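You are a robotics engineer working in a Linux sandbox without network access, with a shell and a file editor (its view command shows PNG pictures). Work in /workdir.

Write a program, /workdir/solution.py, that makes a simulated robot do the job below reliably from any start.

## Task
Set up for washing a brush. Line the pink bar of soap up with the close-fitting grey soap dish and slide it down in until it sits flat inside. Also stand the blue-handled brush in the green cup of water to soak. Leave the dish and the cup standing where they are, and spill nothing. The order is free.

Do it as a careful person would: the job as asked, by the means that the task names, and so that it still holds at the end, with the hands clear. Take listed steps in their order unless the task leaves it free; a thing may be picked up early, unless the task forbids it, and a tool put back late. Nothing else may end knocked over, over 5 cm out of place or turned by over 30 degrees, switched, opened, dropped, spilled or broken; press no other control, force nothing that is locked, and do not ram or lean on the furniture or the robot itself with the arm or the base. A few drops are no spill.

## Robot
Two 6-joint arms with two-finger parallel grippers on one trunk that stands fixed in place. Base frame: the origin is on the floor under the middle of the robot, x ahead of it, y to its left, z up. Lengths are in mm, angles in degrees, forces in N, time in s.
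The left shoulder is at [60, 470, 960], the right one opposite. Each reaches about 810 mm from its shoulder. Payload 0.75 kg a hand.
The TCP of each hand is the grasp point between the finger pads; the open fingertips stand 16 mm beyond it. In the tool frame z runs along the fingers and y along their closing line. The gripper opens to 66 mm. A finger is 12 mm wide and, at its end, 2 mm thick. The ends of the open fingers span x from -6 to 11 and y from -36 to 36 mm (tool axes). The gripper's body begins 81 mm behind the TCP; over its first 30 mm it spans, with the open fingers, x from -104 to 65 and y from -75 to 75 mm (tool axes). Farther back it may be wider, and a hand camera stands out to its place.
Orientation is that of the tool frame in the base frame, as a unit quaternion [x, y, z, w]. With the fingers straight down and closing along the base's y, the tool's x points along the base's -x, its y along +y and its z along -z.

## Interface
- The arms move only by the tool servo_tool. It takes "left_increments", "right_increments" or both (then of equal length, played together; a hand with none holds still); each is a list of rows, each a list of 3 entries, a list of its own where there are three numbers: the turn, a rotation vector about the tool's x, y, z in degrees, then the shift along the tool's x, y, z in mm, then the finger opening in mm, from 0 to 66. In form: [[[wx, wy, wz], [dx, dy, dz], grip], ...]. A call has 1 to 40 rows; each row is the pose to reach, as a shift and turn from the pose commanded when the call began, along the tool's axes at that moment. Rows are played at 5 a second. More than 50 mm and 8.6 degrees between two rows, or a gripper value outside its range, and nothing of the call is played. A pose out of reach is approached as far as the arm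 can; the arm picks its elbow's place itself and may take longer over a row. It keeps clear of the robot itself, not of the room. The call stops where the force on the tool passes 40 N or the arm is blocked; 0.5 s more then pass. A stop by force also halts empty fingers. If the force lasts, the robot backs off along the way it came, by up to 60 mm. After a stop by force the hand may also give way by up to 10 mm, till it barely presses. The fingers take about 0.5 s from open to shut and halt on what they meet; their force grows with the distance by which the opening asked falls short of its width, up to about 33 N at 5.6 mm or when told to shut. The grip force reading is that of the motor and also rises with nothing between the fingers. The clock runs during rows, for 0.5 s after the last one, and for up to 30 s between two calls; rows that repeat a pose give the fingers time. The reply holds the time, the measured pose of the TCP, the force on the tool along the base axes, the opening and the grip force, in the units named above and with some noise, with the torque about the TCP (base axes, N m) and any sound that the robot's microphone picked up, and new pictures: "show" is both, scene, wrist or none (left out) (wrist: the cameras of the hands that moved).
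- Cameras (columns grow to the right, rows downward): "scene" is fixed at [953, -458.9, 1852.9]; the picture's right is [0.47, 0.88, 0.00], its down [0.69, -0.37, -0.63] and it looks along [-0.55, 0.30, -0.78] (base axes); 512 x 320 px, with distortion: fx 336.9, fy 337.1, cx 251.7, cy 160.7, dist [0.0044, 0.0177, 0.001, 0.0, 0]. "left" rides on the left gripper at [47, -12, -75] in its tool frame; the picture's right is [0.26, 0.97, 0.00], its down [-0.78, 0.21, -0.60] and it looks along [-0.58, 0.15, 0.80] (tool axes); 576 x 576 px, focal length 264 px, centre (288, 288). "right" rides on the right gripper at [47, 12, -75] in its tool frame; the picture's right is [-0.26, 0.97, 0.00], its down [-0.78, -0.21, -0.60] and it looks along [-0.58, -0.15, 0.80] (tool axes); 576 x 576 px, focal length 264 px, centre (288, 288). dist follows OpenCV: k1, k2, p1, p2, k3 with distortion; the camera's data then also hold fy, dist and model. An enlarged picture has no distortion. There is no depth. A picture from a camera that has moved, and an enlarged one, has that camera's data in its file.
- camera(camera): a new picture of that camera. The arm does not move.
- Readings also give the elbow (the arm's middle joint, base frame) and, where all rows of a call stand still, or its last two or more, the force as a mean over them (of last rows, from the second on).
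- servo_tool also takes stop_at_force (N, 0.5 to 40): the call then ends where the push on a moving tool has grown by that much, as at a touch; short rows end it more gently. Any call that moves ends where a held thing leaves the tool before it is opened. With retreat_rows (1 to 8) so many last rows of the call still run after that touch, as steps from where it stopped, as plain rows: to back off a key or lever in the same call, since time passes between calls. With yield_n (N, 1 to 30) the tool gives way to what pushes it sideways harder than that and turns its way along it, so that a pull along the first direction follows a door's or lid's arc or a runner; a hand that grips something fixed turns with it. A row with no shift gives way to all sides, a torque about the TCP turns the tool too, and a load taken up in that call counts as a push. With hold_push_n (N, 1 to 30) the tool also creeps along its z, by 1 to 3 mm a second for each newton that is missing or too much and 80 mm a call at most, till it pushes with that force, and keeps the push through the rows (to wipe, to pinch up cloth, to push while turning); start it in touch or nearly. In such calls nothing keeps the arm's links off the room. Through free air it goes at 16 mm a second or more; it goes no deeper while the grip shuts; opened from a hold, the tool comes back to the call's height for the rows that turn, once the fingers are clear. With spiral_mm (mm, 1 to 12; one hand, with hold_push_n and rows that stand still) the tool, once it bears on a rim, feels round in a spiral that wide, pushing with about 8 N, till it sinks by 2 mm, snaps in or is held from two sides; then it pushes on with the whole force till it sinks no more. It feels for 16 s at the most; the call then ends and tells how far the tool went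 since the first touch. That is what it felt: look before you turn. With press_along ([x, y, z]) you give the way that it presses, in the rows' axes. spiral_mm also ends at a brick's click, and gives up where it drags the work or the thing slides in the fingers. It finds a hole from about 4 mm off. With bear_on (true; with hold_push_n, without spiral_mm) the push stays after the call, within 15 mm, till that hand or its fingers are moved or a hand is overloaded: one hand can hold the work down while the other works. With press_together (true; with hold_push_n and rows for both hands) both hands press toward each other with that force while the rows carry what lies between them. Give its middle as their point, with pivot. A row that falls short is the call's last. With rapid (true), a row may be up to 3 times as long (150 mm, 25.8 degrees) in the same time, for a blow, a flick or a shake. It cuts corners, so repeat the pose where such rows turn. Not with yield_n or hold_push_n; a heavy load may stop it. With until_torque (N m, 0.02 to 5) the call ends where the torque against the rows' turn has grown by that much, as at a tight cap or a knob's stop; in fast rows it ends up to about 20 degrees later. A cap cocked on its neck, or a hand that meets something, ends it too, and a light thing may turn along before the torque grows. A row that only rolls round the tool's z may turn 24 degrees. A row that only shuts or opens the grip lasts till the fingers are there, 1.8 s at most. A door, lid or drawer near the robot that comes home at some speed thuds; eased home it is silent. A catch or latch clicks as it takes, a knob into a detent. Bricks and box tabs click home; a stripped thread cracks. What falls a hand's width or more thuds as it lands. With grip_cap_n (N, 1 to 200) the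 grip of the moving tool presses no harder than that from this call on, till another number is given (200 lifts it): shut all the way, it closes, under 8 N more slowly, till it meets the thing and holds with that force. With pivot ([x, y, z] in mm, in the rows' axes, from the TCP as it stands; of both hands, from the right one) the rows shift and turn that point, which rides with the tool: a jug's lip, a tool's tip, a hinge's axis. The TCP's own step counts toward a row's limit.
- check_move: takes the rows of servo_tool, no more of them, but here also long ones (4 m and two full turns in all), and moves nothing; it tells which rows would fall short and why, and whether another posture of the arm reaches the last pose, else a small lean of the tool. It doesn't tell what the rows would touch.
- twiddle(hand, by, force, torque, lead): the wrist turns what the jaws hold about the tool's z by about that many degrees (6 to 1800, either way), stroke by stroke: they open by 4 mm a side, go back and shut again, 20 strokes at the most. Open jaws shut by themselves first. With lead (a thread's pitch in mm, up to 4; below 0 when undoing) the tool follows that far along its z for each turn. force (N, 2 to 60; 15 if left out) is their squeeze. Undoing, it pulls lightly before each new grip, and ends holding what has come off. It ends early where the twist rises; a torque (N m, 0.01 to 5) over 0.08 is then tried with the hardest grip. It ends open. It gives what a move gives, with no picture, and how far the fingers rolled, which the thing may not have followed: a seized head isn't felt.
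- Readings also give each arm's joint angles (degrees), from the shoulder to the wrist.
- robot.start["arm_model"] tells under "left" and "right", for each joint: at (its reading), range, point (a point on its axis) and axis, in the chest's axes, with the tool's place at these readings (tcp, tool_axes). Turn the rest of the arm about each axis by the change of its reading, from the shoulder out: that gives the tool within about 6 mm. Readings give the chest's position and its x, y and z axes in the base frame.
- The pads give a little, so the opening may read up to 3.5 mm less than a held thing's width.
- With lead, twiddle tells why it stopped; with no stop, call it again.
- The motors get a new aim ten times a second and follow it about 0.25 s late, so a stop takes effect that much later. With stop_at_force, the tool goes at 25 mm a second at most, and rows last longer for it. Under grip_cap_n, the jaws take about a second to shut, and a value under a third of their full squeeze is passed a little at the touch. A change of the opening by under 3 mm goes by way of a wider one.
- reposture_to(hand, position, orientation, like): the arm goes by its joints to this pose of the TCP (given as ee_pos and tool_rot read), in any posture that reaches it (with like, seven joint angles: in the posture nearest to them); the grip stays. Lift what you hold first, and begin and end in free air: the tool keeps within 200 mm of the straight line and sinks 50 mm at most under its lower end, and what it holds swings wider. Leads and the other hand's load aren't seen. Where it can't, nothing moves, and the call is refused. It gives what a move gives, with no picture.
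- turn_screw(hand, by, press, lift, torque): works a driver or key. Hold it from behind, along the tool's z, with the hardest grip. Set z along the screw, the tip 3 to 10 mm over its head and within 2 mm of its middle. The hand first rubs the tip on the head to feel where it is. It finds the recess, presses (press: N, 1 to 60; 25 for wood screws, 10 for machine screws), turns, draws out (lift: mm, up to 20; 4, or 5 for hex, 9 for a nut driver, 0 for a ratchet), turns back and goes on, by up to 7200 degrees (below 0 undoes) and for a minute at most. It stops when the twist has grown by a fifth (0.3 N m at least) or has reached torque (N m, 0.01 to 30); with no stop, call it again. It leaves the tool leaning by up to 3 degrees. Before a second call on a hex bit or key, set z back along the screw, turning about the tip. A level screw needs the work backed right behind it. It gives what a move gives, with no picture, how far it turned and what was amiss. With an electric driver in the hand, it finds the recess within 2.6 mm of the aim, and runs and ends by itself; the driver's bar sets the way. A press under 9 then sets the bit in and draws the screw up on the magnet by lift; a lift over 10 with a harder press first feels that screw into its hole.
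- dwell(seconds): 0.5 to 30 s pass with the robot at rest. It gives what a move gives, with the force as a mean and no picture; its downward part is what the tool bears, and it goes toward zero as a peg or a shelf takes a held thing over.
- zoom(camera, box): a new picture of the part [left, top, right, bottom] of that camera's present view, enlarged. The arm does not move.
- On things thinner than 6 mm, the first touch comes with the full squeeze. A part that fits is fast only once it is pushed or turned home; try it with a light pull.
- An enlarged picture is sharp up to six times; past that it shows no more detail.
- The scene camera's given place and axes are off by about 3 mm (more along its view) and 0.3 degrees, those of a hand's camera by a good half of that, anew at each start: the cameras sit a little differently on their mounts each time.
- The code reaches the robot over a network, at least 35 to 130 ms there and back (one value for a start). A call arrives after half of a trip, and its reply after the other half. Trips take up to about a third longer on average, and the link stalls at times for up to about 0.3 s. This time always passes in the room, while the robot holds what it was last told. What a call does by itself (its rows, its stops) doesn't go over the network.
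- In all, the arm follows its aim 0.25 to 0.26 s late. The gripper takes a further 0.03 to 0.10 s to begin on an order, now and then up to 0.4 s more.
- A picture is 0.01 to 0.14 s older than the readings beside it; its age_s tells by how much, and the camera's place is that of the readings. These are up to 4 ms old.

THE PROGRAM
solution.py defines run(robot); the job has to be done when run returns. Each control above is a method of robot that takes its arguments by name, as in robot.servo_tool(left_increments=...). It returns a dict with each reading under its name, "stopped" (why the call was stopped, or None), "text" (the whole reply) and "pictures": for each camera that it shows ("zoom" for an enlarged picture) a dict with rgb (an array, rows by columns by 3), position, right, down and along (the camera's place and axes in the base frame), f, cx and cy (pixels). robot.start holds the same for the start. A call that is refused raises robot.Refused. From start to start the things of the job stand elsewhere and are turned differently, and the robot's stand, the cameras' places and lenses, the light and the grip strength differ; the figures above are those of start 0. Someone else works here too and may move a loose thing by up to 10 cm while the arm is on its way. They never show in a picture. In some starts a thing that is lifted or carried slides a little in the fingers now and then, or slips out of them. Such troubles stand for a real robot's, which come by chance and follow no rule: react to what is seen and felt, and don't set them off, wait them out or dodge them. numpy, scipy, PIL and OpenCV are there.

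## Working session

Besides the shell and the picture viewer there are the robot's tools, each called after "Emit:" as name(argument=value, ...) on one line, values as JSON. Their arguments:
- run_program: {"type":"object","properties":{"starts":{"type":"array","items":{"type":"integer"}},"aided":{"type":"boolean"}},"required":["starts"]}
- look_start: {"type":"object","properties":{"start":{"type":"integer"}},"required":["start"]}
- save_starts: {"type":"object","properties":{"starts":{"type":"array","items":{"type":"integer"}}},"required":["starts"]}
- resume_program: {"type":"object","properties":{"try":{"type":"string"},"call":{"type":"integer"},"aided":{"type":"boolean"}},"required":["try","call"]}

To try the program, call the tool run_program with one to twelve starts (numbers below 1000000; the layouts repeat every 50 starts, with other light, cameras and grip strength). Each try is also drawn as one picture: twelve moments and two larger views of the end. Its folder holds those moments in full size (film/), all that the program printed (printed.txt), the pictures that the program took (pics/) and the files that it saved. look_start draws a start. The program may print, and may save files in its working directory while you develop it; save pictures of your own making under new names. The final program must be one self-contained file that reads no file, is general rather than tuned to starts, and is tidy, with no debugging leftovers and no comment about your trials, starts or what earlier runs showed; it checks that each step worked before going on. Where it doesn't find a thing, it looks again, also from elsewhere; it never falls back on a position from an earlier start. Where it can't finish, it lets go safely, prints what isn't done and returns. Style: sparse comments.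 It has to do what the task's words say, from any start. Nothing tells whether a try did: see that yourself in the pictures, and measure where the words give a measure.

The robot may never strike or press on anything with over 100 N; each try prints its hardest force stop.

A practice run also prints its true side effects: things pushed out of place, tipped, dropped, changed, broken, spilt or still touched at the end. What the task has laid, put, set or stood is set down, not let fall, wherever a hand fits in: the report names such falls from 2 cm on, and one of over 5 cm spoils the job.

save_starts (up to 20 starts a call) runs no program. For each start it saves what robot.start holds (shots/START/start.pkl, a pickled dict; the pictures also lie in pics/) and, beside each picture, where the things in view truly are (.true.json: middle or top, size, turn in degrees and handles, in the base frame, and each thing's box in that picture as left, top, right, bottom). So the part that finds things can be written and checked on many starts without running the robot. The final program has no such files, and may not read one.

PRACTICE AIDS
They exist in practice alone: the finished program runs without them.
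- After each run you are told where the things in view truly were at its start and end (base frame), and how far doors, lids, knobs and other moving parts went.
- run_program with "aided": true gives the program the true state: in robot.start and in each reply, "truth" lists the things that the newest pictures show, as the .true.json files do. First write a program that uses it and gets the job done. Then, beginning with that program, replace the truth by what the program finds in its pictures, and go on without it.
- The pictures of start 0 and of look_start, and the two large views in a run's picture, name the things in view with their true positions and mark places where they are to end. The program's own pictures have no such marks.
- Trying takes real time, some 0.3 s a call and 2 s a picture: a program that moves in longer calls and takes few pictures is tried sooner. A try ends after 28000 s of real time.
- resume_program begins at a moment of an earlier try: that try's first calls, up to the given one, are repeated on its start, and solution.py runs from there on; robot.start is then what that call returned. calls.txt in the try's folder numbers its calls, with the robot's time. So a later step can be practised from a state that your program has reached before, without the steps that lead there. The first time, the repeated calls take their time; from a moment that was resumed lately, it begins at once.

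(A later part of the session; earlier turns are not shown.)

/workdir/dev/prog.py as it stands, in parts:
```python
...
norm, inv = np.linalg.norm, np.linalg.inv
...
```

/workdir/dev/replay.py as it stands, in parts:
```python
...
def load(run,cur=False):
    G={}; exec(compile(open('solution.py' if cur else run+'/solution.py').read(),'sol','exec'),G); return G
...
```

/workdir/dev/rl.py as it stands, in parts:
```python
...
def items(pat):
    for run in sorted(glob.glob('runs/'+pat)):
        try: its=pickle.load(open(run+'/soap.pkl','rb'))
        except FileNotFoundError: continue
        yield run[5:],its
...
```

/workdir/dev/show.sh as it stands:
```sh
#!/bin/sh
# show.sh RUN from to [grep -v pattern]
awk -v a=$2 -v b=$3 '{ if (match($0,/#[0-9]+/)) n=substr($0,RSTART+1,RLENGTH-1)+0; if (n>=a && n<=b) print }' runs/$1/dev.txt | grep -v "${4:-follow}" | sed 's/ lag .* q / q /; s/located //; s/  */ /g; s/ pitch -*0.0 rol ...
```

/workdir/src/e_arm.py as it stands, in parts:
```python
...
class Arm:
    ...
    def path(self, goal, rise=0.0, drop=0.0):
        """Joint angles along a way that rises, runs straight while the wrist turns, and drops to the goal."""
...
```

Emit:
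run_program(starts=[2012,2022,2023,1012,1022,1148,1110,1020,1044,1004,1001,1038], aided=true)

```text
start 2012: the program ran to its end; ended at 130 s after 111 calls; force stops 0; side effects: none; picture: runs/058_start2012/film.png
truly, at the start (base frame, mm): brush soap middle [458.0, -185.0, 875.0], turned -164.0 degrees; soap dish top [500.0, -70.0, 870.0], turned 0.0 degrees; blue flat brush middle [501.0, 59.0, 866.0], turned 147.0 degrees; mixing cup middle [542.0, 326.0, 910.0], turned -148.0 degrees; blue flat brush bristles middle [412.0, 115.0, 864.0], turned to 0.4 degrees (shut 0.0, open 55.0); soap dish middle [500.0, -70.0, 872.0], turned 0.0 degrees
truly, at the end (base frame, mm): brush soap middle [499.0, -72.0, 884.0], turned 178.0 degrees; soap dish top [500.0, -70.0, 870.0], turned 0.0 degrees; blue flat brush middle [549.0, 294.0, 972.0], turned 103.0 degrees; mixing cup middle [542.0, 326.0, 910.0], turned -148.0 degrees; wide flat brush middle [620.0, -498.0, 866.0], turned 83.0 degrees
truly, parts that move: blue flat brush bristles turns from 0 (shut) to 55 (open) degrees: 0.4 at the start, 0 to 0.4 on the way, 0.4 at the end; wide flat brush bristles turns from 0 (shut) to 55 (open) degrees: 0.6 at the start, 0.6 to 0.6 on the way, 0.6 at the end
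Done: the soap lies in the dish and the brush stands in the cup.
cpu 20 calls 111

start 2022: the program ran to its end; ended at 260 s after 190 calls; force stops 0; side effects: none; picture: runs/058_start2022/film.png
truly, at the start (base frame, mm): brush soap middle [544.0, -193.0, 875.0], turned -88.0 degrees; soap dish top [513.0, -77.0, 870.0], turned -14.0 degrees; blue flat brush middle [389.0, -59.0, 866.0], turned 85.0 degrees; mixing cup middle [403.0, 189.0, 910.0], turned -118.0 degrees; blue flat brush bristles middle [398.0, 45.0, 864.0], turned to 0.4 degrees (shut 0.0, open 55.0); soap dish middle [513.0, -77.0, 872.0], turned -14.0 degrees
truly, at the end (base frame, mm): brush soap middle [511.0, -76.0, 884.0], turned 163.0 degrees; soap dish top [513.0, -77.0, 870.0], turned -14.0 degrees; blue flat brush middle [404.0, 156.0, 972.0], turned 93.0 degrees; mixing cup middle [403.0, 189.0, 910.0], turned -118.0 degrees; wide flat brush middle [620.0, -498.0, 866.0], turned 83.0 degrees
truly, parts that move: blue flat brush bristles turns from 0 (shut) to 55 (open) degrees: 0.4 at the start, 0 to 0.5 on the way, 0.5 at the end; wide flat brush bristles turns from 0 (shut) to 55 (open) degrees: 0.6 at the start, 0.6 to 0.6 on the way, 0.6 at the end; mist bottle button slides from 0 (shut) to 6 (open) mm: -0 at the start, -0 to -0 on the way, -0 at the end
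Setback: the brush is not where it was.
Setback: it cannot be reached.
Setback: it cannot be reached.
Setback: it cannot be reached.
Setback: it cannot be reached.
Done: the soap lies in the dish and the brush stands in the cup.
cpu 47 calls 190

start 2023: the program ran to its end; ended at 188 s after 142 calls; force stops 0; side effects: none; picture: runs/058_start2023/film.png
truly, at the start (base frame, mm): brush soap middle [615.0, -394.0, 875.0], turned -46.0 degrees; soap dish top [504.0, 21.0, 870.0], turned -25.0 degrees; blue flat brush middle [484.0, 148.0, 866.0], turned 170.0 degrees; mixing cup middle [613.0, 383.0, 910.0], turned 146.0 degrees; blue flat brush bristles middle [381.0, 167.0, 864.0], turned to 0.4 degrees (shut 0.0, open 55.0); soap dish middle [504.0, 21.0, 872.0], turned -25.0 degrees
truly, at the end (base frame, mm): brush soap middle [507.0, 21.0, 884.0], turned -26.0 degrees; soap dish top [504.0, 21.0, 870.0], turned -25.0 degrees; blue flat brush middle [629.0, 354.0, 973.0], turned 118.0 degrees; mixing cup middle [613.0, 383.0, 910.0], turned 146.0 degrees
truly, parts that move: blue flat brush bristles turns from 0 (shut) to 55 (open) degrees: 0.4 at the start, 0 to 0.4 on the way, 0.3 at the end; wide flat brush bristles turns from 0 (shut) to 55 (open) degrees: 0.6 at the start, 0.6 to 0.6 on the way, 0.6 at the end; mist bottle button slides from 0 (shut) to 6 (open) mm: -0 at the start, -0 to -0 on the way, -0 at the end
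Done: the soap lies in the dish and the brush stands in the cup.
cpu 35 calls 142

start 1012: the program ran to its end; ended at 125 s after 104 calls; force stops 0; side effects: none; picture: runs/058_start1012/film.png
truly, at the start (base frame, mm): brush soap middle [458.0, -185.0, 875.0], turned -164.0 degrees; soap dish top [500.0, -70.0, 870.0], turned 0.0 degrees; blue flat brush middle [501.0, 59.0, 866.0], turned 147.0 degrees; mixing cup middle [542.0, 326.0, 910.0], turned -148.0 degrees; blue flat brush bristles middle [412.0, 115.0, 864.0], turned to 0.4 degrees (shut 0.0, open 55.0); soap dish middle [500.0, -70.0, 872.0], turned 0.0 degrees
truly, at the end (base frame, mm): brush soap middle [500.0, -70.0, 884.0], turned 178.0 degrees; soap dish top [500.0, -70.0, 870.0], turned 0.0 degrees; blue flat brush middle [569.0, 345.0, 972.0], turned -144.0 degrees; mixing cup middle [542.0, 326.0, 910.0], turned -148.0 degrees; wide flat brush middle [620.0, -498.0, 866.0], turned 83.0 degrees
truly, parts that move: blue flat brush bristles turns from 0 (shut) to 55 (open) degrees: 0.4 at the start, 0 to 0.4 on the way, 0.3 at the end; wide flat brush bristles turns from 0 (shut) to 55 (open) degrees: 0.6 at the start, 0.6 to 0.6 on the way, 0.6 at the end
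Done: the soap lies in the dish and the brush stands in the cup.
cpu 18 calls 104

start 1022: the program ran to its end; ended at 135 s after 108 calls; force stops 0; side effects: none; picture: runs/058_start1022/film.png
truly, at the start (base frame, mm): brush soap middle [544.0, -193.0, 875.0], turned -88.0 degrees; soap dish top [513.0, -77.0, 870.0], turned -14.0 degrees; blue flat brush middle [389.0, -59.0, 866.0], turned 85.0 degrees; mixing cup middle [403.0, 189.0, 910.0], turned -118.0 degrees; blue flat brush bristles middle [398.0, 45.0, 864.0], turned to 0.4 degrees (shut 0.0, open 55.0); soap dish middle [513.0, -77.0, 872.0], turned -14.0 degrees
truly, at the end (base frame, mm): brush soap middle [515.0, -78.0, 884.0], turned 164.0 degrees; soap dish top [513.0, -77.0, 870.0], turned -14.0 degrees; blue flat brush middle [386.0, 161.0, 972.0], turned 60.0 degrees; mixing cup middle [403.0, 189.0, 910.0], turned -118.0 degrees; wide flat brush middle [620.0, -498.0, 866.0], turned 83.0 degrees
truly, parts that move: blue flat brush bristles turns from 0 (shut) to 55 (open) degrees: 0.4 at the start, 0 to 0.5 on the way, 0.5 at the end; wide flat brush bristles turns from 0 (shut) to 55 (open) degrees: 0.6 at the start, 0.6 to 0.6 on the way, 0.6 at the end; mist bottle button slides from 0 (shut) to 6 (open) mm: -0 at the start, -0 to -0 on the way, -0 at the end
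Done: the soap lies in the dish and the brush stands in the cup.
cpu 21 calls 108

start 1148: the program ran to its end; ended at 203 s after 151 calls; force stops 0; side effects: none; picture: runs/058_start1148/film.png
truly, at the start (base frame, mm): brush soap middle [626.0, -204.0, 875.0], turned -59.0 degrees; soap dish top [600.0, -70.0, 870.0], turned 0.0 degrees; blue flat brush middle [586.0, 94.0, 866.0], turned 102.0 degrees; mixing cup middle [556.0, 247.0, 910.0], turned 107.0 degrees; blue flat brush bristles middle [564.0, 197.0, 864.0], turned to 0.4 degrees (shut 0.0, open 55.0); soap dish middle [600.0, -70.0, 872.0], turned 0.0 degrees
truly, at the end (base frame, mm): brush soap middle [599.0, -69.0, 884.0], turned 2.0 degrees; soap dish top [599.0, -74.0, 870.0], turned 1.0 degrees; blue flat brush middle [590.0, 247.0, 973.0], turned 177.0 degrees; mixing cup middle [556.0, 248.0, 910.0], turned 105.0 degrees
truly, parts that move: blue flat brush bristles turns from 0 (shut) to 55 (open) degrees: 0.4 at the start, -0.3 to 4 on the way, 0.3 at the end; wide flat brush bristles turns from 0 (shut) to 55 (open) degrees: 0.6 at the start, 0.6 to 0.6 on the way, 0.6 at the end; mist bottle button slides from 0 (shut) to 6 (open) mm: -0 at the start, -0 to -0 on the way, -0 at the end
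Coming in afresh with the brush: it has moved in the fingers.
Setback: it slipped out.
Done: the soap lies in the dish and the brush stands in the cup.
cpu 34 calls 151

start 1110: the program ran to its end; ended at 150 s after 129 calls; force stops 0; side effects: none; picture: runs/058_start1110/film.png
truly, at the start (base frame, mm): brush soap middle [394.0, -358.0, 875.0], turned 84.0 degrees; soap dish top [437.0, -177.0, 870.0], turned 137.0 degrees; blue flat brush middle [364.0, 51.0, 866.0], turned -71.0 degrees; mixing cup middle [522.0, 223.0, 910.0], turned -81.0 degrees; blue flat brush bristles middle [398.0, -49.0, 864.0], turned to 0.4 degrees (shut 0.0, open 55.0); soap dish middle [437.0, -177.0, 872.0], turned 137.0 degrees
truly, at the end (base frame, mm): brush soap middle [437.0, -176.0, 884.0], turned 138.0 degrees; soap dish top [437.0, -177.0, 870.0], turned 137.0 degrees; blue flat brush middle [525.0, 190.0, 972.0], turned 95.0 degrees; mixing cup middle [522.0, 223.0, 910.0], turned -81.0 degrees; soap dish middle [437.0, -177.0, 872.0], turned 137.0 degrees; wide flat brush middle [620.0, -548.0, 866.0], turned 83.0 degrees; wide flat brush bristles middle [633.0, -434.0, 866.0], turned to 0.6 degrees (shut 0.0, open 55.0)
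truly, parts that move: blue flat brush bristles turns from 0 (shut) to 55 (open) degrees: 0.4 at the start, 0 to 0.5 on the way, 0.5 at the end; wide flat brush bristles turns from 0 (shut) to 55 (open) degrees: 0.6 at the start, 0.6 to 0.6 on the way, 0.6 at the end
Setback: it slipped out.
Done: the soap lies in the dish and the brush stands in the cup.
cpu 27 calls 129

start 1020: the program ran to its end; ended at 136 s after 110 calls; force stops 0; side effects: none; picture: runs/058_start1020/film.png
truly, at the start (base frame, mm): brush soap middle [552.0, -392.0, 875.0], turned -19.0 degrees; soap dish top [533.0, -176.0, 870.0], turned -64.0 degrees; blue flat brush middle [456.0, 120.0, 866.0], turned -118.0 degrees; mixing cup middle [589.0, 363.0, 910.0], turned 60.0 degrees; blue flat brush bristles middle [407.0, 27.0, 864.0], turned to 0.4 degrees (shut 0.0, open 55.0); soap dish middle [533.0, -176.0, 872.0], turned -64.0 degrees
truly, at the end (base frame, mm): brush soap middle [532.0, -175.0, 884.0], turned -64.0 degrees; soap dish top [533.0, -176.0, 870.0], turned -64.0 degrees; blue flat brush middle [599.0, 332.0, 972.0], turned 109.0 degrees; mixing cup middle [589.0, 363.0, 910.0], turned 60.0 degrees
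truly, parts that move: blue flat brush bristles turns from 0 (shut) to 55 (open) degrees: 0.4 at the start, 0 to 0.4 on the way, 0.3 at the end; wide flat brush bristles turns from 0 (shut) to 55 (open) degrees: 0.6 at the start, 0.6 to 0.6 on the way, 0.6 at the end; mist bottle button slides from 0 (shut) to 6 (open) mm: -0 at the start, -0 to -0 on the way, -0 at the end
Done: the soap lies in the dish and the brush stands in the cup.
cpu 21 calls 110

start 1044: the program ran to its end; ended at 120 s after 97 calls; force stops 0; side effects: none; picture: runs/058_start1044/film.png
truly, at the start (base frame, mm): brush soap middle [326.0, -262.0, 875.0], turned -160.0 degrees; soap dish top [429.0, -71.0, 870.0], turned 94.0 degrees; blue flat brush middle [309.0, 273.0, 866.0], turned -122.0 degrees; mixing cup middle [432.0, 254.0, 910.0], turned 73.0 degrees; blue flat brush bristles middle [253.0, 184.0, 864.0], turned to 0.4 degrees (shut 0.0, open 55.0); soap dish middle [429.0, -71.0, 872.0], turned 94.0 degrees
truly, at the end (base frame, mm): brush soap middle [428.0, -70.0, 884.0], turned 89.0 degrees; soap dish top [429.0, -71.0, 870.0], turned 94.0 degrees; blue flat brush middle [418.0, 224.0, 972.0], turned 66.0 degrees; mixing cup middle [432.0, 254.0, 910.0], turned 73.0 degrees; wide flat brush middle [520.0, -448.0, 866.0], turned 83.0 degrees; wide flat brush bristles middle [533.0, -334.0, 866.0], turned to 0.6 degrees (shut 0.0, open 55.0); primary red paint tube middle [528.0, -649.0, 871.0], turned -90.0 degrees; cobalt blue paint tube middle [610.0, -459.0, 871.0], turned -72.0 degrees; cobalt blue tube cap middle [625.0, -521.0, 880.0], turned -72.0 degrees; primary yellow paint tube middle [598.0, -620.0, 871.0], turned -78.0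 degrees
truly, parts that move: blue flat brush bristles turns from 0 (shut) to 55 (open) degrees: 0.4 at the start, 0 to 0.4 on the way, 0.3 at the end; wide flat brush bristles turns from 0 (shut) to 55 (open) degrees: 0.6 at the start, 0.6 to 0.6 on the way, 0.6 at the end
Done: the soap lies in the dish and the brush stands in the cup.
cpu 19 calls 97

start 1004: the program ran to its end; ended at 218 s after 161 calls; force stops 0; side effects: none; picture: runs/058_start1004/film.png
truly, at the start (base frame, mm): brush soap middle [510.0, -252.0, 875.0], turned 71.0 degrees; soap dish top [553.0, -12.0, 870.0], turned 179.0 degrees; blue flat brush middle [554.0, 194.0, 866.0], turned 179.0 degrees; mixing cup middle [575.0, 309.0, 910.0], turned -141.0 degrees; blue flat brush bristles middle [449.0, 195.0, 864.0], turned to 0.4 degrees (shut 0.0, open 55.0); soap dish middle [553.0, -12.0, 872.0], turned 179.0 degrees
truly, at the end (base frame, mm): brush soap middle [554.0, -12.0, 884.0], turned 4.0 degrees; soap dish top [553.0, -14.0, 870.0], turned -180.0 degrees; blue flat brush middle [578.0, 276.0, 972.0], turned 97.0 degrees; mixing cup middle [575.0, 309.0, 910.0], turned -141.0 degrees
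truly, parts that move: blue flat brush bristles turns from 0 (shut) to 55 (open) degrees: 0.4 at the start, -0 to 0.6 on the way, 0.6 at the end; wide flat brush bristles turns from 0 (shut) to 55 (open) degrees: 0.6 at the start, 0.6 to 0.6 on the way, 0.6 at the end
Setback: the soap is not where it was.
Done: the soap lies in the dish and the brush stands in the cup.
cpu 33 calls 161

start 1001: the program ran to its end; ended at 154 s after 111 calls; force stops 0; side effects: none; picture: runs/058_start1001/film.png
truly, at the start (base frame, mm): brush soap middle [563.0, -288.0, 875.0], turned -6.0 degrees; soap dish top [538.0, -132.0, 870.0], turned -61.0 degrees; blue flat brush middle [400.0, -2.0, 866.0], turned -70.0 degrees; mixing cup middle [472.0, 303.0, 910.0], turned -165.0 degrees; blue flat brush bristles middle [437.0, -101.0, 864.0], turned to 0.4 degrees (shut 0.0, open 55.0); soap dish middle [538.0, -132.0, 872.0], turned -61.0 degrees
truly, at the end (base frame, mm): brush soap middle [535.0, -135.0, 884.0], turned 112.0 degrees; soap dish top [535.0, -134.0, 870.0], turned -63.0 degrees; blue flat brush middle [505.0, 309.0, 973.0], turned -171.0 degrees; mixing cup middle [472.0, 303.0, 910.0], turned -165.0 degrees
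truly, parts that move: blue flat brush bristles turns from 0 (shut) to 55 (open) degrees: 0.4 at the start, -0.1 to 0.5 on the way, 0.5 at the end; wide flat brush bristles turns from 0 (shut) to 55 (open) degrees: 0.6 at the start, 0.6 to 0.6 on the way, 0.6 at the end; mist bottle button slides from 0 (shut) to 6 (open) mm: -0 at the start, -0 to -0 on the way, -0 at the end
Coming in afresh with the brush: it has moved in the fingers.
Done: the soap lies in the dish and the brush stands in the cup.
cpu 27 calls 111

start 1038: the program ran to its end; ended at 131 s after 102 calls; force stops 0; side effects: none; picture: runs/058_start1038/film.png
truly, at the start (base frame, mm): brush soap middle [509.0, -386.0, 875.0], turned 5.0 degrees; soap dish top [408.0, -14.0, 870.0], turned -99.0 degrees; blue flat brush middle [380.0, 194.0, 866.0], turned -90.0 degrees; mixing cup middle [499.0, 220.0, 910.0], turned 40.0 degrees; blue flat brush bristles middle [380.0, 89.0, 864.0], turned to 0.4 degrees (shut 0.0, open 55.0); soap dish middle [408.0, -14.0, 872.0], turned -99.0 degrees
truly, at the end (base frame, mm): brush soap middle [409.0, -13.0, 884.0], turned -98.0 degrees; soap dish top [408.0, -14.0, 870.0], turned -99.0 degrees; blue flat brush middle [532.0, 216.0, 972.0], turned 175.0 degrees; mixing cup middle [499.0, 220.0, 910.0], turned 40.0 degrees; wide flat brush middle [620.0, -498.0, 866.0], turned 83.0 degrees
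truly, parts that move: blue flat brush bristles turns from 0 (shut) to 55 (open) degrees: 0.4 at the start, 0 to 0.4 on the way, 0.4 at the end; wide flat brush bristles turns from 0 (shut) to 55 (open) degrees: 0.6 at the start, 0.6 to 0.6 on the way, 0.6 at the end; mist bottle button slides from 0 (shut) to 6 (open) mm: -0 at the start, -0 to -0 on the way, -0 at the end
Done: the soap lies in the dish and the brush stands in the cup.
cpu 22 calls 102
```

```bash
cd /workdir && for s in 1148 1001 1004; do echo == $s; awk '/PICKED soap/{p=1} /Working on the brush/{p=0} p' runs/058_start$s/dev.txt | grep -v "detect\|follow\|fit cup" | sed "s/  */ /g; s/ pitch -*0.0 roll -*0.0//" | cut -c1-150 | tail -42 | grep -v "inhand\|fit brush"; done
```

```text
== 1148
#31 PICKED soap gap 54.4
 #32 hand right located True off [ 1.1 0.2 0.0 -4.9 0.0 1.0] [-4.0 9.1 -0.3] at [ 613.8 -193.3 920.5] 3.1s
 #33 fit soap v1 sup 0.60 vis 0.81 [ 622.2 -200.9 913.1] yaw 124.0 pitch -1.3 roll -1.7 d [ 0.0 -1.2 1.5 -1.0 -0.4 -0.7]
 #33 stamp 2.1 (true tilt 2 [625.0, -203.0, 915.0])
 #34 fit dish v1 sup 0.65 vis 0.66 [597.1 -67.5 860.0] yaw 0.3 d [ 0.0 0.0 0.4 0.7 -0.2 0.0]
 #36 hand right located True off [ 1.2 0.2 0.2 -4.9 0.0 1.1] [-3.6 8.8 -0.5] at [584.6 -71.6 919.5] 3.1s
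 #37 fit soap v1 sup 0.70 vis 0.82 [593.8 -69.3 910.2] yaw -179.8 pitch 3.4 roll 0.9 d [ 0.0 3.8 -0.2 1.8 0.6 -2.1]
 #37 stamp 7.5 (true tilt 2 [597.0, -70.0, 912.0])
 #37 fit dish v2 sup 0.86 vis 1.04 [596.7 -67.3 860.0] yaw -179.9 d [ 0.0 0.0 -0.2 0.3 -0.2 0.0]
 #41 hand right located True off [ 1.2 0.2 0.2 -4.8 0.1 1.1] [-3.5 8.5 -0.5] at [588.6 -71.3 912.5] 2.3s
 #42 fit soap v1 sup 0.80 vis 0.82 [597.2 -66.9 903.6] yaw -178.5 pitch 0.4 roll 0.3 d [ 0.0 0.3 1.3 0.1 -0.9 0.5]
 #42 stamp -4.5 (true tilt 6 [601.0, -69.0, 904.0])
 #42 fit dish v2 sup 0.81 vis 1.03 [596.8 -67.6 860.0] yaw 179.5 d [ 0.0 0.0 -0.6 -0.0 0.3 0.0]
 #44 hand right located True off [ 1.2 0.1 0.2 -4.8 0.1 1.0] [-3.1 8.3 -0.5] at [587.8 -72.3 901.6] 2.5s
 #45 fit soap v1 sup 0.71 vis 0.82 [597.1 -68.7 892.0] yaw -179.0 pitch -2.2 roll -0.0 d [ 0.0 -2.2 1.5 -0.6 -0.2 -0.2]
 #45 stamp -0.0 (true tilt 2 [600.0, -71.0, 893.0])
 #45 fit dish v2 sup 0.95 vis 1.29 [596.7 -68.3 860.0] yaw -179.8 d [0.0 0.0 0.7 0.1 0.7 0.0]
 #47 grip right 59.1 gap 58.7 force 0.2
 #49 hand right located True off [ 1.2 0.1 0.1 -4.9 0.0 1.1] [-3.4 8.5 -0.5] at [587.6 -89.5 962.5] 1.9s
 #49 fit soap v1 sup 0.22 vis 0.92 [605.9 -80.6 953.5] yaw 180.0 pitch 7.7 roll -0.1 d [ 0.0 7.2 0.1 -8.5 -5.4 -0.0]
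#49 RELEASED
 #50 fit soap v2 sup 1.00 vis 1.92 [595.1 -67.9 885.8] yaw -177.6 pitch -1.5 roll -0.0 d [ 0.0 -1.5 2.3 1.6 -0.4 1.8]
 #50 stamp 1.9 (true tilt 0 [599.0, -69.0, 884.0])
#50 HOME? soap True [ 1.6 -0.4 25.8] yaw 2.3 pitch -1.5 roll 1.9
 #54 grip right 66 gap 65.9 force 0.0
 #56 fit dish v1 sup 0.94 vis 1.00 [595.1 -71.2 860.0] yaw -178.7 d [0.0 0.0 1.1 1.6 2.9 0.0]
 #57 fit soap v1 sup 0.98 vis 1.00 [594.5 -67.4 884.6] yaw 3.3 pitch 2.6 roll 0.0 d [-0.0 2.6 2.0 -0.5 3.8 0.6]
 #57 stamp -0.9 (true tilt 0 [599.0, -69.0, 884.0])
#57 HOME? soap True [-0.5 3.8 24.6] yaw 2.0 pitch 2.6 roll -0.9
== 1001
#28 PICKED soap gap 53.2
 #29 hand right located True off [ 0.7 0.1 -0.8 -1.1 -2.1 -0.8] [-16.3 -8.5 -2.9] at [ 547.8 -293.5 921.6] 2.6s
 #30 fit soap v1 sup 0.88 vis 0.76 [ 558.9 -294.4 916.1] yaw -4.3 pitch 9.9 roll 0.2 d [ 0.0 9.8 1.6 2.8 -0.2 -0.7]
 #30 stamp -3.5 (true tilt 1 [563.0, -289.0, 917.0])
 #31 fit dish v1 sup 0.98 vis 0.52 [ 532.2 -136.5 860.0] yaw 119.2 d [ 0.0 0.0 -0.0 -0.0 -0.0 0.0]
#31 REST [ 455.0 -300.0 875.0] yaw 80.0 cost 5.9 1.9s
 #34 hand right located True off [ 0.8 0.1 -0.3 -1.4 -2.7 -0.6] [-15.4 -6.9 -1.3] at [ 537.4 -147.4 919.3] 4.8s
 #35 fit soap v1 sup 0.91 vis 0.78 [ 533.2 -137.2 916.4] yaw 114.1 pitch -3.4 roll -8.9 d [ 0.0 -3.0 0.3 -1.0 0.2 0.5]
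 #35 stamp -5.1 (true tilt 11 [540.0, -135.0, 916.0])
 #35 fit dish v2 sup 0.90 vis 0.71 [ 531.8 -136.6 860.0] yaw 119.3 d [0.0 0.0 0.1 0.2 0.3 0.0]
 #39 hand right located True off [ 0.8 0.1 -0.3 -1.3 -2.8 -0.7] [-15.4 -6.8 -1.3] at [ 537.1 -145.2 913.0] 2.8s
 #40 fit soap v1 sup 0.88 vis 0.76 [ 532.7 -134.5 909.9] yaw 117.2 pitch 2.0 roll -6.1 d [-0.0 2.1 1.1 0.6 -0.4 0.3]
 #40 stamp -9.9 (true tilt 9 [540.0, -133.0, 910.0])
 #40 fit dish v2 sup 0.92 vis 0.86 [ 531.9 -136.5 860.0] yaw 119.5 d [ 0.0 0.0 0.2 -0.0 -0.1 0.0]
 #42 hand right located True off [ 0.8 0.0 -0.3 -1.3 -2.8 -0.7] [-15.7 -6.8 -1.3] at [ 536.5 -147.8 910.2] 2.4s
 #43 fit soap v1 sup 0.90 vis 0.77 [ 532.5 -137.4 907.6] yaw 116.3 pitch -2.1 roll -8.1 d [ 0.0 -1.9 0.7 -0.5 -0.0 0.0]
 #43 stamp -6.2 (true tilt 10 [539.0, -136.0, 907.0])
 #43 fit dish v2 sup 0.80 vis 0.87 [ 531.9 -136.0 860.0] yaw 119.1 d [ 0.0 0.0 -0.4 0.5 -0.3 0.0]
 #45 hand right located False off [ 0.8 0.0 -0.3 -1.3 -2.8 -0.7] [-15.7 -6.8 -1.3] at [ 535.5 -146.9 897.5] 2.8s
 #46 fit soap v1 sup 0.91 vis 0.77 [ 531.7 -136.1 894.7] yaw 116.9 pitch 1.0 roll -5.3 d [ 0.0 1.2 0.8 0.4 -0.3 0.2]
 #46 stamp -6.3 (true tilt 8 [539.0, -135.0, 894.0])
 #46 fit dish v1 sup 0.81 vis 0.75 [ 531.3 -135.5 860.0] yaw 119.2 d [0.0 0.0 0.1 0.7 0.3 0.0]
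 #49 grip right 58.7 gap 59.0 force 0.7
 #51 hand right located True off [ 0.8 0.0 -0.4 -1.5 -2.5 -0.6] [-15.1 -5.8 -0.9] at [ 531.3 -146.8 962.1] 2.5s
 #51 fit soap v1 sup 0.00 vis 0.81 [ 528.0 -135.7 959.8] yaw 114.6 pitch -0.7 roll -8.4 d [ 0.0 0.0 -0.0 0.0 0.0 0.0]
#51 RELEASED
 #52 fit soap v2 sup 0.95 vis 2.00 [ 528.5 -138.5 885.3] yaw 112.8 pitch 1.2 roll -0.1 d [-0.0 1.2 -6.4 -1.2 4.0 1.3]
 #52 stamp 1.8 (true tilt 0 [535.0, -135.0, 884.0])
#52 HOME? soap True [-1.2 4.0 25.3] yaw -6.4 pitch 1.2 roll 1.8
 #55 grip right 66 gap 66.0 force 0.2
 #57 fit dish v1 sup 0.98 vis 0.52 [ 529.2 -138.7 860.0] yaw 117.3 d [ 0.0 0.0 -1.8 -1.8 3.4 0.0]
 #58 fit soap v1 sup 0.96 vis 1.00 [ 528.8 -139.8 884.3] yaw 114.2 pitch 1.7 roll -0.0 d [ 0.0 1.7 -3.1 -0.8 0.9 0.3]
 #58 stamp -1.0 (true tilt 0 [535.0, -135.0, 884.0])
#58 HOME? soap True [-0.8 0.9 24.3] yaw -3.1 pitch 1.7 roll -1.0
== 1004
#41 PICKED soap gap 53.4
 #42 hand right located True off [ 0.4 0.0 -0.1 -2.7 0.1 -0.8] [ 6.5 -2.0 0.1] at [ 465.2 -248.5 920.4] 1.9s
 #43 fit soap v1 sup 0.84 vis 0.77 [ 467.9 -236.7 916.3] yaw 74.7 pitch -1.4 roll -0.7 d [ 0.0 -1.2 -0.7 -0.2 -0.7 -0.9]
 #43 stamp 0.3 (true tilt 1 [460.0, -229.0, 917.0])
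 #44 fit dish v1 sup 0.89 vis 0.65 [560.5 -17.1 860.0] yaw -0.3 d [ 0.0 0.0 0.0 0.0 -0.0 0.0]
 #49 hand right located True off [ 1.2 0.4 -0.5 -2.7 -0.6 -0.1] [ 6.2 -7.4 0.7] at [541.2 -12.3 920.9] 2.4s
 #50 fit soap v1 sup 0.79 vis 0.77 [552.8 -11.7 917.5] yaw 2.9 pitch -4.7 roll 4.8 d [ 0.0 -0.8 0.2 -0.6 -0.7 0.4]
 #50 stamp 1.9 (true tilt 6 [547.0, -6.0, 918.0])
 #50 fit dish v2 sup 0.81 vis 0.59 [559.2 -17.7 860.0] yaw 1.3 d [ 0.0 0.0 1.6 -1.3 -0.6 0.0]
 #54 hand right located True off [ 1.2 0.4 -0.5 -2.8 -0.7 -0.0] [ 6.1 -7.4 0.7] at [548.4 -18.0 912.4] 2.1s
 #55 fit soap v1 sup 0.82 vis 0.76 [559.9 -17.0 909.4] yaw 2.8 pitch -2.4 roll 2.9 d [-0.0 0.9 -0.2 -0.0 0.4 0.6]
 #55 stamp 4.8 (true tilt 7 [554.0, -11.0, 910.0])
 #55 fit dish v2 sup 0.93 vis 0.73 [559.1 -17.6 860.0] yaw 0.1 d [ 0.0 0.0 -1.2 -0.2 0.1 0.0]
 #59 hand right located True off [ 1.3 0.4 -0.5 -2.8 -0.7 0.0] [ 5.9 -7.0 0.7] at [546.1 -17.6 896.9] 2.2s
 #60 fit soap v1 sup 0.84 vis 0.77 [557.7 -17.0 893.9] yaw 2.5 pitch -3.7 roll 3.0 d [-0.0 -0.6 0.4 0.0 -0.2 -0.0]
 #60 stamp 2.0 (true tilt 5 [552.0, -11.0, 894.0])
 #60 fit dish v2 sup 0.84 vis 0.96 [559.6 -17.1 860.0] yaw 1.8 d [0.0 0.0 1.7 0.5 0.5 0.0]
 #63 grip right 58.9 gap 59.3 force 0.1
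 #65 hand right located True off [ 1.2 0.4 -0.5 -2.9 -0.6 0.0] [ 5.9 -7.1 0.6] at [550.1 -22.6 974.4] 2.7s
 #65 fit soap v1 sup 0.18 vis 0.91 [565.2 -17.4 970.7] yaw 4.5 pitch -5.5 roll 5.8 d [ 0.0 0.8 -0.0 3.6 3.6 -2.1]
#65 RELEASED
 #66 fit soap v2 sup 0.97 vis 2.00 [560.4 -17.4 885.6] yaw 4.3 d [ 0.0 -0.0 2.5 0.8 -0.4 1.6]
 #66 stamp -1.9 (true tilt 0 [554.0, -12.0, 884.0])
#66 HOME? soap True [ 0.8 -0.4 25.6] yaw 2.5 pitch -0.0 roll -1.9
 #70 grip right 66 gap 66.0 force 0.1
 #72 fit dish v1 sup 0.89 vis 0.65 [559.0 -19.6 860.0] yaw 0.5 d [ 0.0 0.0 -1.3 -0.7 -2.5 0.0]
 #73 fit soap v1 sup 0.95 vis 1.00 [560.3 -17.4 885.4] yaw 4.7 pitch -0.2 roll -0.0 d [ 0.0 -0.2 4.2 1.4 2.2 1.4]
 #73 stamp -0.0 (true tilt 0 [554.0, -12.0, 884.0])
#73 HOME? soap True [ 1.4 2.2 25.4] yaw 4.2 pitch -0.2 roll -0.0
```

```bash
cd /workdir && cat > dev/dishmove.py <<'E'
import glob,pickle,numpy as np,collections,sys,os
cache=pickle.load(open('dev/dm.pkl','rb')) if os.path.exists('dev/dm.pkl') else {}
for f in sorted(glob.glob('runs/0[4-9]*/log.pkl')):
    if f in cache: continue
    log=pickle.load(open(f,'rb')); P=[];C=[]
    for n,(name,k,r) in enumerate(log):
        if isinstance(r,dict):
            for t in r.get('truth',[]):
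                if t['name']=='soap dish' and 'top' in t: P.append((n,*t['top'][:2]))
                if t['name']=='mixing cup': C.append((n,*t['centre'][:2]))
    cache[f]=(np.array(P),np.array(C))
pickle.dump(cache,open('dev/dm.pkl','wb'))
by=collections.defaultdict(list); cu=collections.defaultdict(list)
for f,(P,C) in cache.items():
    if len(P): by[f[5:8]].append(round(np.linalg.norm(P[-1,1:]-P[0,1:]))); cu[f[5:8]].append(round(np.linalg.norm(C[-1,1:]-C[0,1:])))
for k in by: print(k,'dish',by[k],'cup',cu[k])
E
python dev/dishmove.py; sh dev/show.sh 058_start1148 45 50 NOTHING | grep follow;  sh dev/show.sh 058_start1001 46 52 NOTHING | grep follow; sh dev/show.sh 058_start1004 60 66 NOTHING | grep follow
```

```text
040 dish [3, 0, 0, 2] cup [0, 0, 0, 0]
041 dish [0, 0, 0, 0, 0, 4, 0, 1, 1, 0, 0, 1] cup [0, 0, 0, 0, 0, 0, 0, 0, 0, 0, 0, 0]
042 dish [0, 0, 0, 0, 1, 0, 1, 0, 0, 0, 0, 0] cup [0, 0, 0, 0, 0, 0, 0, 0, 0, 0, 0, 0]
043 dish [0, 0, 0, 0, 0, 0, 0, 0, 0, 1, 0, 0] cup [0, 0, 0, 0, 0, 0, 0, 0, 0, 3, 0, 0]
044 dish [0, 0, 1, 0, 0, 0, 0, 0, 0, 0, 0, 0] cup [0, 0, 0, 4, 0, 0, 0, 0, 0, 0, 0, 0]
045 dish [1, 0, 0, 0, 0, 1, 1, 0, 0, 0, 0, 0] cup [0, 0, 0, 0, 0, 0, 0, 0, 0, 0, 0, 0]
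047 dish [0] cup [0]
048 dish [0] cup [0]
049 dish [0] cup [0]
050 dish [0, 0, 0, 0, 0, 0, 0, 0] cup [0, 0, 0, 0, 1, 0, 0, 0]
051 dish [0, 0, 0, 0, 0, 0, 0, 0] cup [0, 0, 0, 0, 0, 0, 0, 0]
052 dish [0, 0, 0, 0, 0, 0] cup [0, 0, 0, 0, 0, 0]
055 dish [0, 0, 0, 0, 0, 0, 0, 0, 0, 0, 0, 0] cup [0, 0, 0, 0, 0, 0, 0, 0, 0, 0, 0, 0]
057 dish [0, 0, 0, 0, 1, 0] cup [3, 0, 0, 0, 0, 0]
058 dish [4, 2, 0, 0, 0, 0, 0, 0, 4, 0, 0, 0] cup [0, 0, 0, 0, 0, 0, 0, 0, 1, 0, 0, 0]
 #46 t53.1 follow right miss [ 0.1 -0.0 0.2 0.5 -0.7 -0.1] q [ 37.9 45.0 58.9 -8.0 42.0 -135.8] F 29 gap 53.6
 #48 t57.8 follow right miss [-0.3 0.0 -0.0 -0.5 0.6 3.3] q [ 36.6 39.2 56.3 -6.7 50.0 -138.3] F 8 gap 58.7
 #47 t57.6 follow right miss [ 0.3 -0.1 -0.1 0.2 0.7 2.0] q [24.7 51.6 44.6 29.1 80.6 88.6] F 7 gap 53.2
 #48 t59.0 follow right miss [-0.1 0.1 0.0 -0.5 -0.5 0.4] q [24.7 51.7 44.6 28.8 80.9 88.6] F 3 gap 53.0
 #50 t64.3 follow right miss [ 0.2 -0.1 -0.1 0.5 0.7 3.5] q [24.6 45.0 43.8 29.2 83.6 92.1] F 7 gap 59.0
 #61 t73.9 follow right miss [-0.4 0.2 -0.1 -1.8 -0.0 -0.7] q [ 50.4 53.3 44.6 -27.2 57.2 -122.4] F 23 gap 53.4
 #62 t75.5 follow right miss [ 0.0 -0.1 -0.2 1.1 -1.1 2.5] q [ 50.1 53.1 44.5 -27.1 56.9 -122.5] F 18 gap 53.4
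 #64 t80.0 follow right miss [ 1.2 -0.8 0.3 0.6 1.8 10.6] q [ 49.6 45.5 44.5 -25.5 58.4 -126.1] F 36 gap 59.3
```

```bash
cd /workdir && awk '/Working on the brush/{p=1} p' runs/058_start2022/dev.txt | grep -v "follow\|fit cup\|fit dish\|fit soap\|stamp\|HOME\|grip\|hand " | sed "s/  */ /g; s/ pitch -*0.0 roll -*0.0//; s/{'name.*//" | cut -c1-150 | head -60; echo; awk '/Working on the brush/{p=1} p' runs/058_start1148/dev.txt | grep -v "follow\|fit dish\|fit soap\|stamp\|HOME\|grip\|fit cup" | sed "s/ off .* at / at /; s/  */ /g; s/ pitch -*0.0 roll -*0.0//; s/{'name.*//" | cut -c1-150 | sed -n 8,42p
```

```text
Working on the brush.
#63 GRASP brush left tilt -20 x 0 at [384.5 -85.7 866.5] yaw 85.2 3.7s
 #68 fit brush v2 sup 0.97 vis 1.99 [384.8 -85.9 866.5] yaw 85.3 d [ 0.0 0.0 0.1 -0.2 -0.3 0.0]
 #73 fit brush v2 sup 0.35 vis 1.58 [390.7 -62.9 866.5] yaw 97.7 d [ 0.0 0.0 12.3 23.4 -4.0 0.0]
 #73 fit brush v2 sup 0.35 vis 1.51 [392.9 -74.3 866.5] yaw 96.0 d [ 0.0 0.0 10.7 12.2 -7.2 0.0]
Setback: the brush is not where it was.
 #79 detect cup [(1.15, [400.0, 186.0], 0)]
 #80 detect dish [(1.0, [511.0, -81.0], 166), (0.25, [459.0, -161.0], -179)]
 #83 detect brush [(1.0, [402.0, -184.0], 92)]
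 #84 detect brush [(0.97, [402.0, -183.0], 92)]
Working on the brush.
Setback: it cannot be reached.
 #85 detect cup [(1.15, [400.0, 186.0], 0)]
 #86 detect dish [(1.0, [511.0, -81.0], 166), (0.23, [459.0, -161.0], -179)]
 #89 detect brush [(0.97, [402.0, -183.0], 92)]
Working on the brush.
Setback: it cannot be reached.
 #90 detect cup [(1.15, [400.0, 186.0], 0)]
 #91 detect dish [(1.0, [511.0, -81.0], 166), (0.23, [459.0, -161.0], -178)]
 #94 detect brush [(0.97, [402.0, -183.0], 92)]
Working on the brush.
#101 RAKED (true tilt 0 [511.0, -76.0, 884.0])
 #107 detect cup [(1.15, [400.0, 186.0], 0)]
 #108 detect dish [(1.0, [511.0, -81.0], 166)]
 #111 detect brush [(0.93, [334.0, -157.0], 41)]
 #112 detect brush [(1.0, [334.0, -158.0], 41)]
Working on the brush.
Setback: it cannot be reached.
 #113 detect cup [(1.15, [400.0, 186.0], 0)]
 #114 detect dish [(1.0, [511.0, -81.0], 166)]
 #117 detect brush [(1.0, [334.0, -158.0], 41)]
Working on the brush.
Setback: it cannot be reached.
 #118 detect cup [(1.15, [400.0, 186.0], 0)]
 #119 detect dish [(1.0, [511.0, -81.0], 166)]
 #122 detect brush [(1.0, [334.0, -158.0], 41)]
Working on the brush.
#130 RAKED (true tilt 0 [511.0, -76.0, 884.0])
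 #136 detect cup [(1.15, [400.0, 186.0], 0)]
 #137 detect dish [(1.0, [511.0, -81.0], 167)]
 #140 detect brush [(0.76, [315.0, -87.0], -12)]
 #141 detect brush [(0.84, [312.0, -86.0], -12)]
Working on the brush.
#141 GRASP brush left tilt 35 x 0 at [312.1 -86.3 866.5] yaw -12.2 0.3s
 #146 fit brush v2 sup 0.90 vis 1.53 [314.7 -86.4 866.5] yaw -12.7 d [ 0.0 0.0 -0.5 2.7 0.4 0.0]
#146 GRASP brush left tilt 35 x 0 at [314.7 -86.4 866.5] yaw -12.7 0.6s
 #149 fit brush v2 sup 0.93 vis 1.55 [314.6 -86.4 866.5] yaw -12.8 d [ 0.0 0.0 -0.1 -0.1 -0.0 0.0]
 #152 fit brush v2 sup 0.91 vis 1.56 [314.9 -86.0 866.5] yaw -13.3 d [ 0.0 0.0 -0.5 0.1 0.5 0.0]
 #154 fit brush v1 sup 0.97 vis 1.00 [313.9 -85.9 867.3] yaw -13.2 pitch 1.2 roll 0.0 d [-0.0 1.2 0.2 -0.9 -0.1 0.8]
#156 PICKED brush gap 12.4
 #158 fit brush v2 sup 0.99 vis 1.29 [313.9 -83.4 907.1] yaw -12.8 pitch 1.4 roll 0.3 d [-0.0 -0.3 0.3 0.8 0.4 0.2]
#158 TRUE brush-cup [ -65.0 -273.0 -4.0] tilt 1 est [ -66.7 -273.5 -3.3] pitch 1 cup [403.0, 189.0, 910.0] [400.1 185.6] 
 #159 detect cup [(1.15, [400.0, 186.0], 0)]
 #163 fit brush v2 sup 0.95 vis 1.19 [ 402.3 141.6 1179.5] yaw 90.1 pitch 70.8 roll -0.2 d [-0.0 -1.0 -0.4 0.1 -0.5 1.2]
#163 TRUE brush-cup [ 1.0 -39.0 248.0] tilt 71 est [ 2.1 -37.5 250.6] pitch 71 cup [403.0, 189.0, 910.0] [400.1 185.6] 
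 #168 fit brush v2 sup 0.94 vis 1.21 [ 400.0 143.6 1105.3] yaw 90.8 pitch 73.2 roll 0.3 d [-0.0 1.3 0.4 -0.6 0.1 -0.3]
#168 TRUE brush-cup [ -1.0 -38.0 175.0] tilt 72 est [ -0.0 -36.2 176.1] pitch 73 cup [403.0, 189.0, 910.0] [400.0 185.6] 
 #173 fit brush v2 sup 0.90 vis 1.17 [ 398.6 148.6 1055.2] yaw 90.5 pitch 72.0 roll 0.2 d [ 0.0 0.3 0.3 0.1 0.3 -0.5]
#173 TRUE brush-cup [ -2.0 -31.0 124.0] tilt 71 est [ -1.5 -30.9 126.2] pitch 72 cup [403.0, 189.0, 910.0] [400.1 185.7] 
 #178 fit brush v2 sup 0.87 vis 1.15 [ 398.7 152.4 1019.7] yaw 91.3 pitch 72.0 roll 0.5 d [-0.0 0.2 0.3 -0.0 0.3 -0.1]

 #69 fit brush v1 sup 1.00 vis 0.55 [587.8 74.3 866.2] yaw 102.4 d [-0.0 0.0 0.7 -1.8 -0.6 -0.3]
#71 PICKED brush gap 12.2
 #72 hand left located True at [584.6 81.2 929.0] 2.9s
 #73 fit brush v2 sup 1.00 vis 0.84 [587.4 76.8 912.3] yaw 103.8 pitch 2.3 roll -1.3 d [ 0.0 0.6 0.5 2.2 -1.1 2.4]
 #73 inhand [ -4.7 -0.4 -16.8] yaw 178.7 pitch -29.6 roll 5.0
#73 TRUE brush-cup [ 30.0 -152.0 1.0] tilt 3 est [ 29.6 -151.0 1.5] pitch 2 cup [556.0, 247.0, 910.0] [553.0 247.3] 
 #74 detect cup [(1.15, [553.0, 247.0], 0)]
 #77 hand left located False at [ 550.8 215.8 1182.9] 2.0s
 #78 fit brush v1 sup 0.00 vis 0.60 [ 552.0 198.4 1181.7] yaw 90.3 pitch 72.0 roll 0.1 d [-0.0 -0.0 -0.0 0.0 0.0 0.0]
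 #78 fit brush v1 sup 0.92 vis 0.74 [ 551.0 165.5 1173.1] yaw -88.9 pitch 11.9 roll -0.2 d [-0.0 4.1 -1.2 0.8 0.9 -2.5]
Coming in afresh with the brush: it has moved in the fingers.
 #79 detect cup [(1.15, [553.0, 247.0], 0)]
 #80 hand left located False at [ 550.8 215.8 1182.9] 1.9s
 #81 fit brush v1 sup 0.77 vis 1.00 [ 550.9 165.5 1173.6] yaw -87.9 pitch 11.0 roll -0.4 d [ 0.0 0.9 -0.9 -0.1 0.1 -0.5]
 #81 inhand [-19.2 -4.5 -47.2] yaw -172.0 pitch 67.1 roll 3.1
#81 TRUE brush-cup [ 5.0 -119.0 266.0] tilt 10 est [ -1.4 -101.5 259.8] pitch 11 cup [556.0, 247.0, 910.0] [553.0 247.3] 
 #82 detect cup [(1.15, [553.0, 247.0], 0)]
#82 REST [560.0 380.0 904.8] yaw -40.0 pitch 16.0 roll 0.0 cost 8.9 2.3s
 #85 hand left located True at [ 484.5 236.7 1237.8] 3.1s
 #86 fit brush v2 sup 0.84 vis 1.48 [ 529.2 219.6 1192.6] yaw -20.0 pitch 43.1 roll -24.9 d [-0.0 4.4 -2.9 14.4 -5.4 -5.3]
 #86 inhand [-19.9 0.1 -62.8] yaw -179.2 pitch 71.8 roll 0.4
#86 TRUE brush-cup [ -8.0 -34.0 269.0] tilt 128 est [-10.1 -32.7 268.9] pitch 43 cup [556.0, 247.0, 910.0] [553.0 247.3] 
 #89 hand left located True at [ 487.5 238.9 1175.5] 3.1s
 #90 fit brush v2 sup 0.95 vis 1.52 [ 526.7 232.2 1120.5] yaw -9.5 pitch 54.6 roll -12.1 d [-0.0 0.3 -0.1 2.0 0.1 0.7]
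 #90 inhand [-21.2 0.0 -64.5] yaw -179.4 pitch 72.1 roll 0.3
#90 TRUE brush-cup [-14.0 -17.0 195.0] tilt 123 est [-14.9 -17.4 194.2] pitch 55 cup [556.0, 247.0, 910.0] [553.0 247.7] 
 #93 hand left located True at [ 493.7 236.7 1124.9] 2.4s
 #94 fit brush v2 sup 0.97 vis 1.55 [ 529.4 234.2 1065.6] yaw -4.0 pitch 58.6 roll -7.8 d [ 0.0 -3.9 -0.7 1.2 -0.6 3.9]
 #94 inhand [-25.2 0.7 -64.4] yaw 178.4 pitch 68.3 roll -0.4
#94 TRUE brush-cup [-12.0 -14.0 137.0] tilt 120 est [-13.2 -14.2 138.5] pitch 59 cup [556.0, 247.0, 910.0] [553.0 247.6] 
Setback: it slipped out.
 #101 detect cup [(1.15, [553.0, 248.0], 0)]
 #102 detect dish [(1.0, [595.0, -71.0], 1)]
 #105 detect brush [(0.93, [608.0, 293.0], -43)]
 #106 detect brush [(1.0, [604.0, 296.0], -43)]
```

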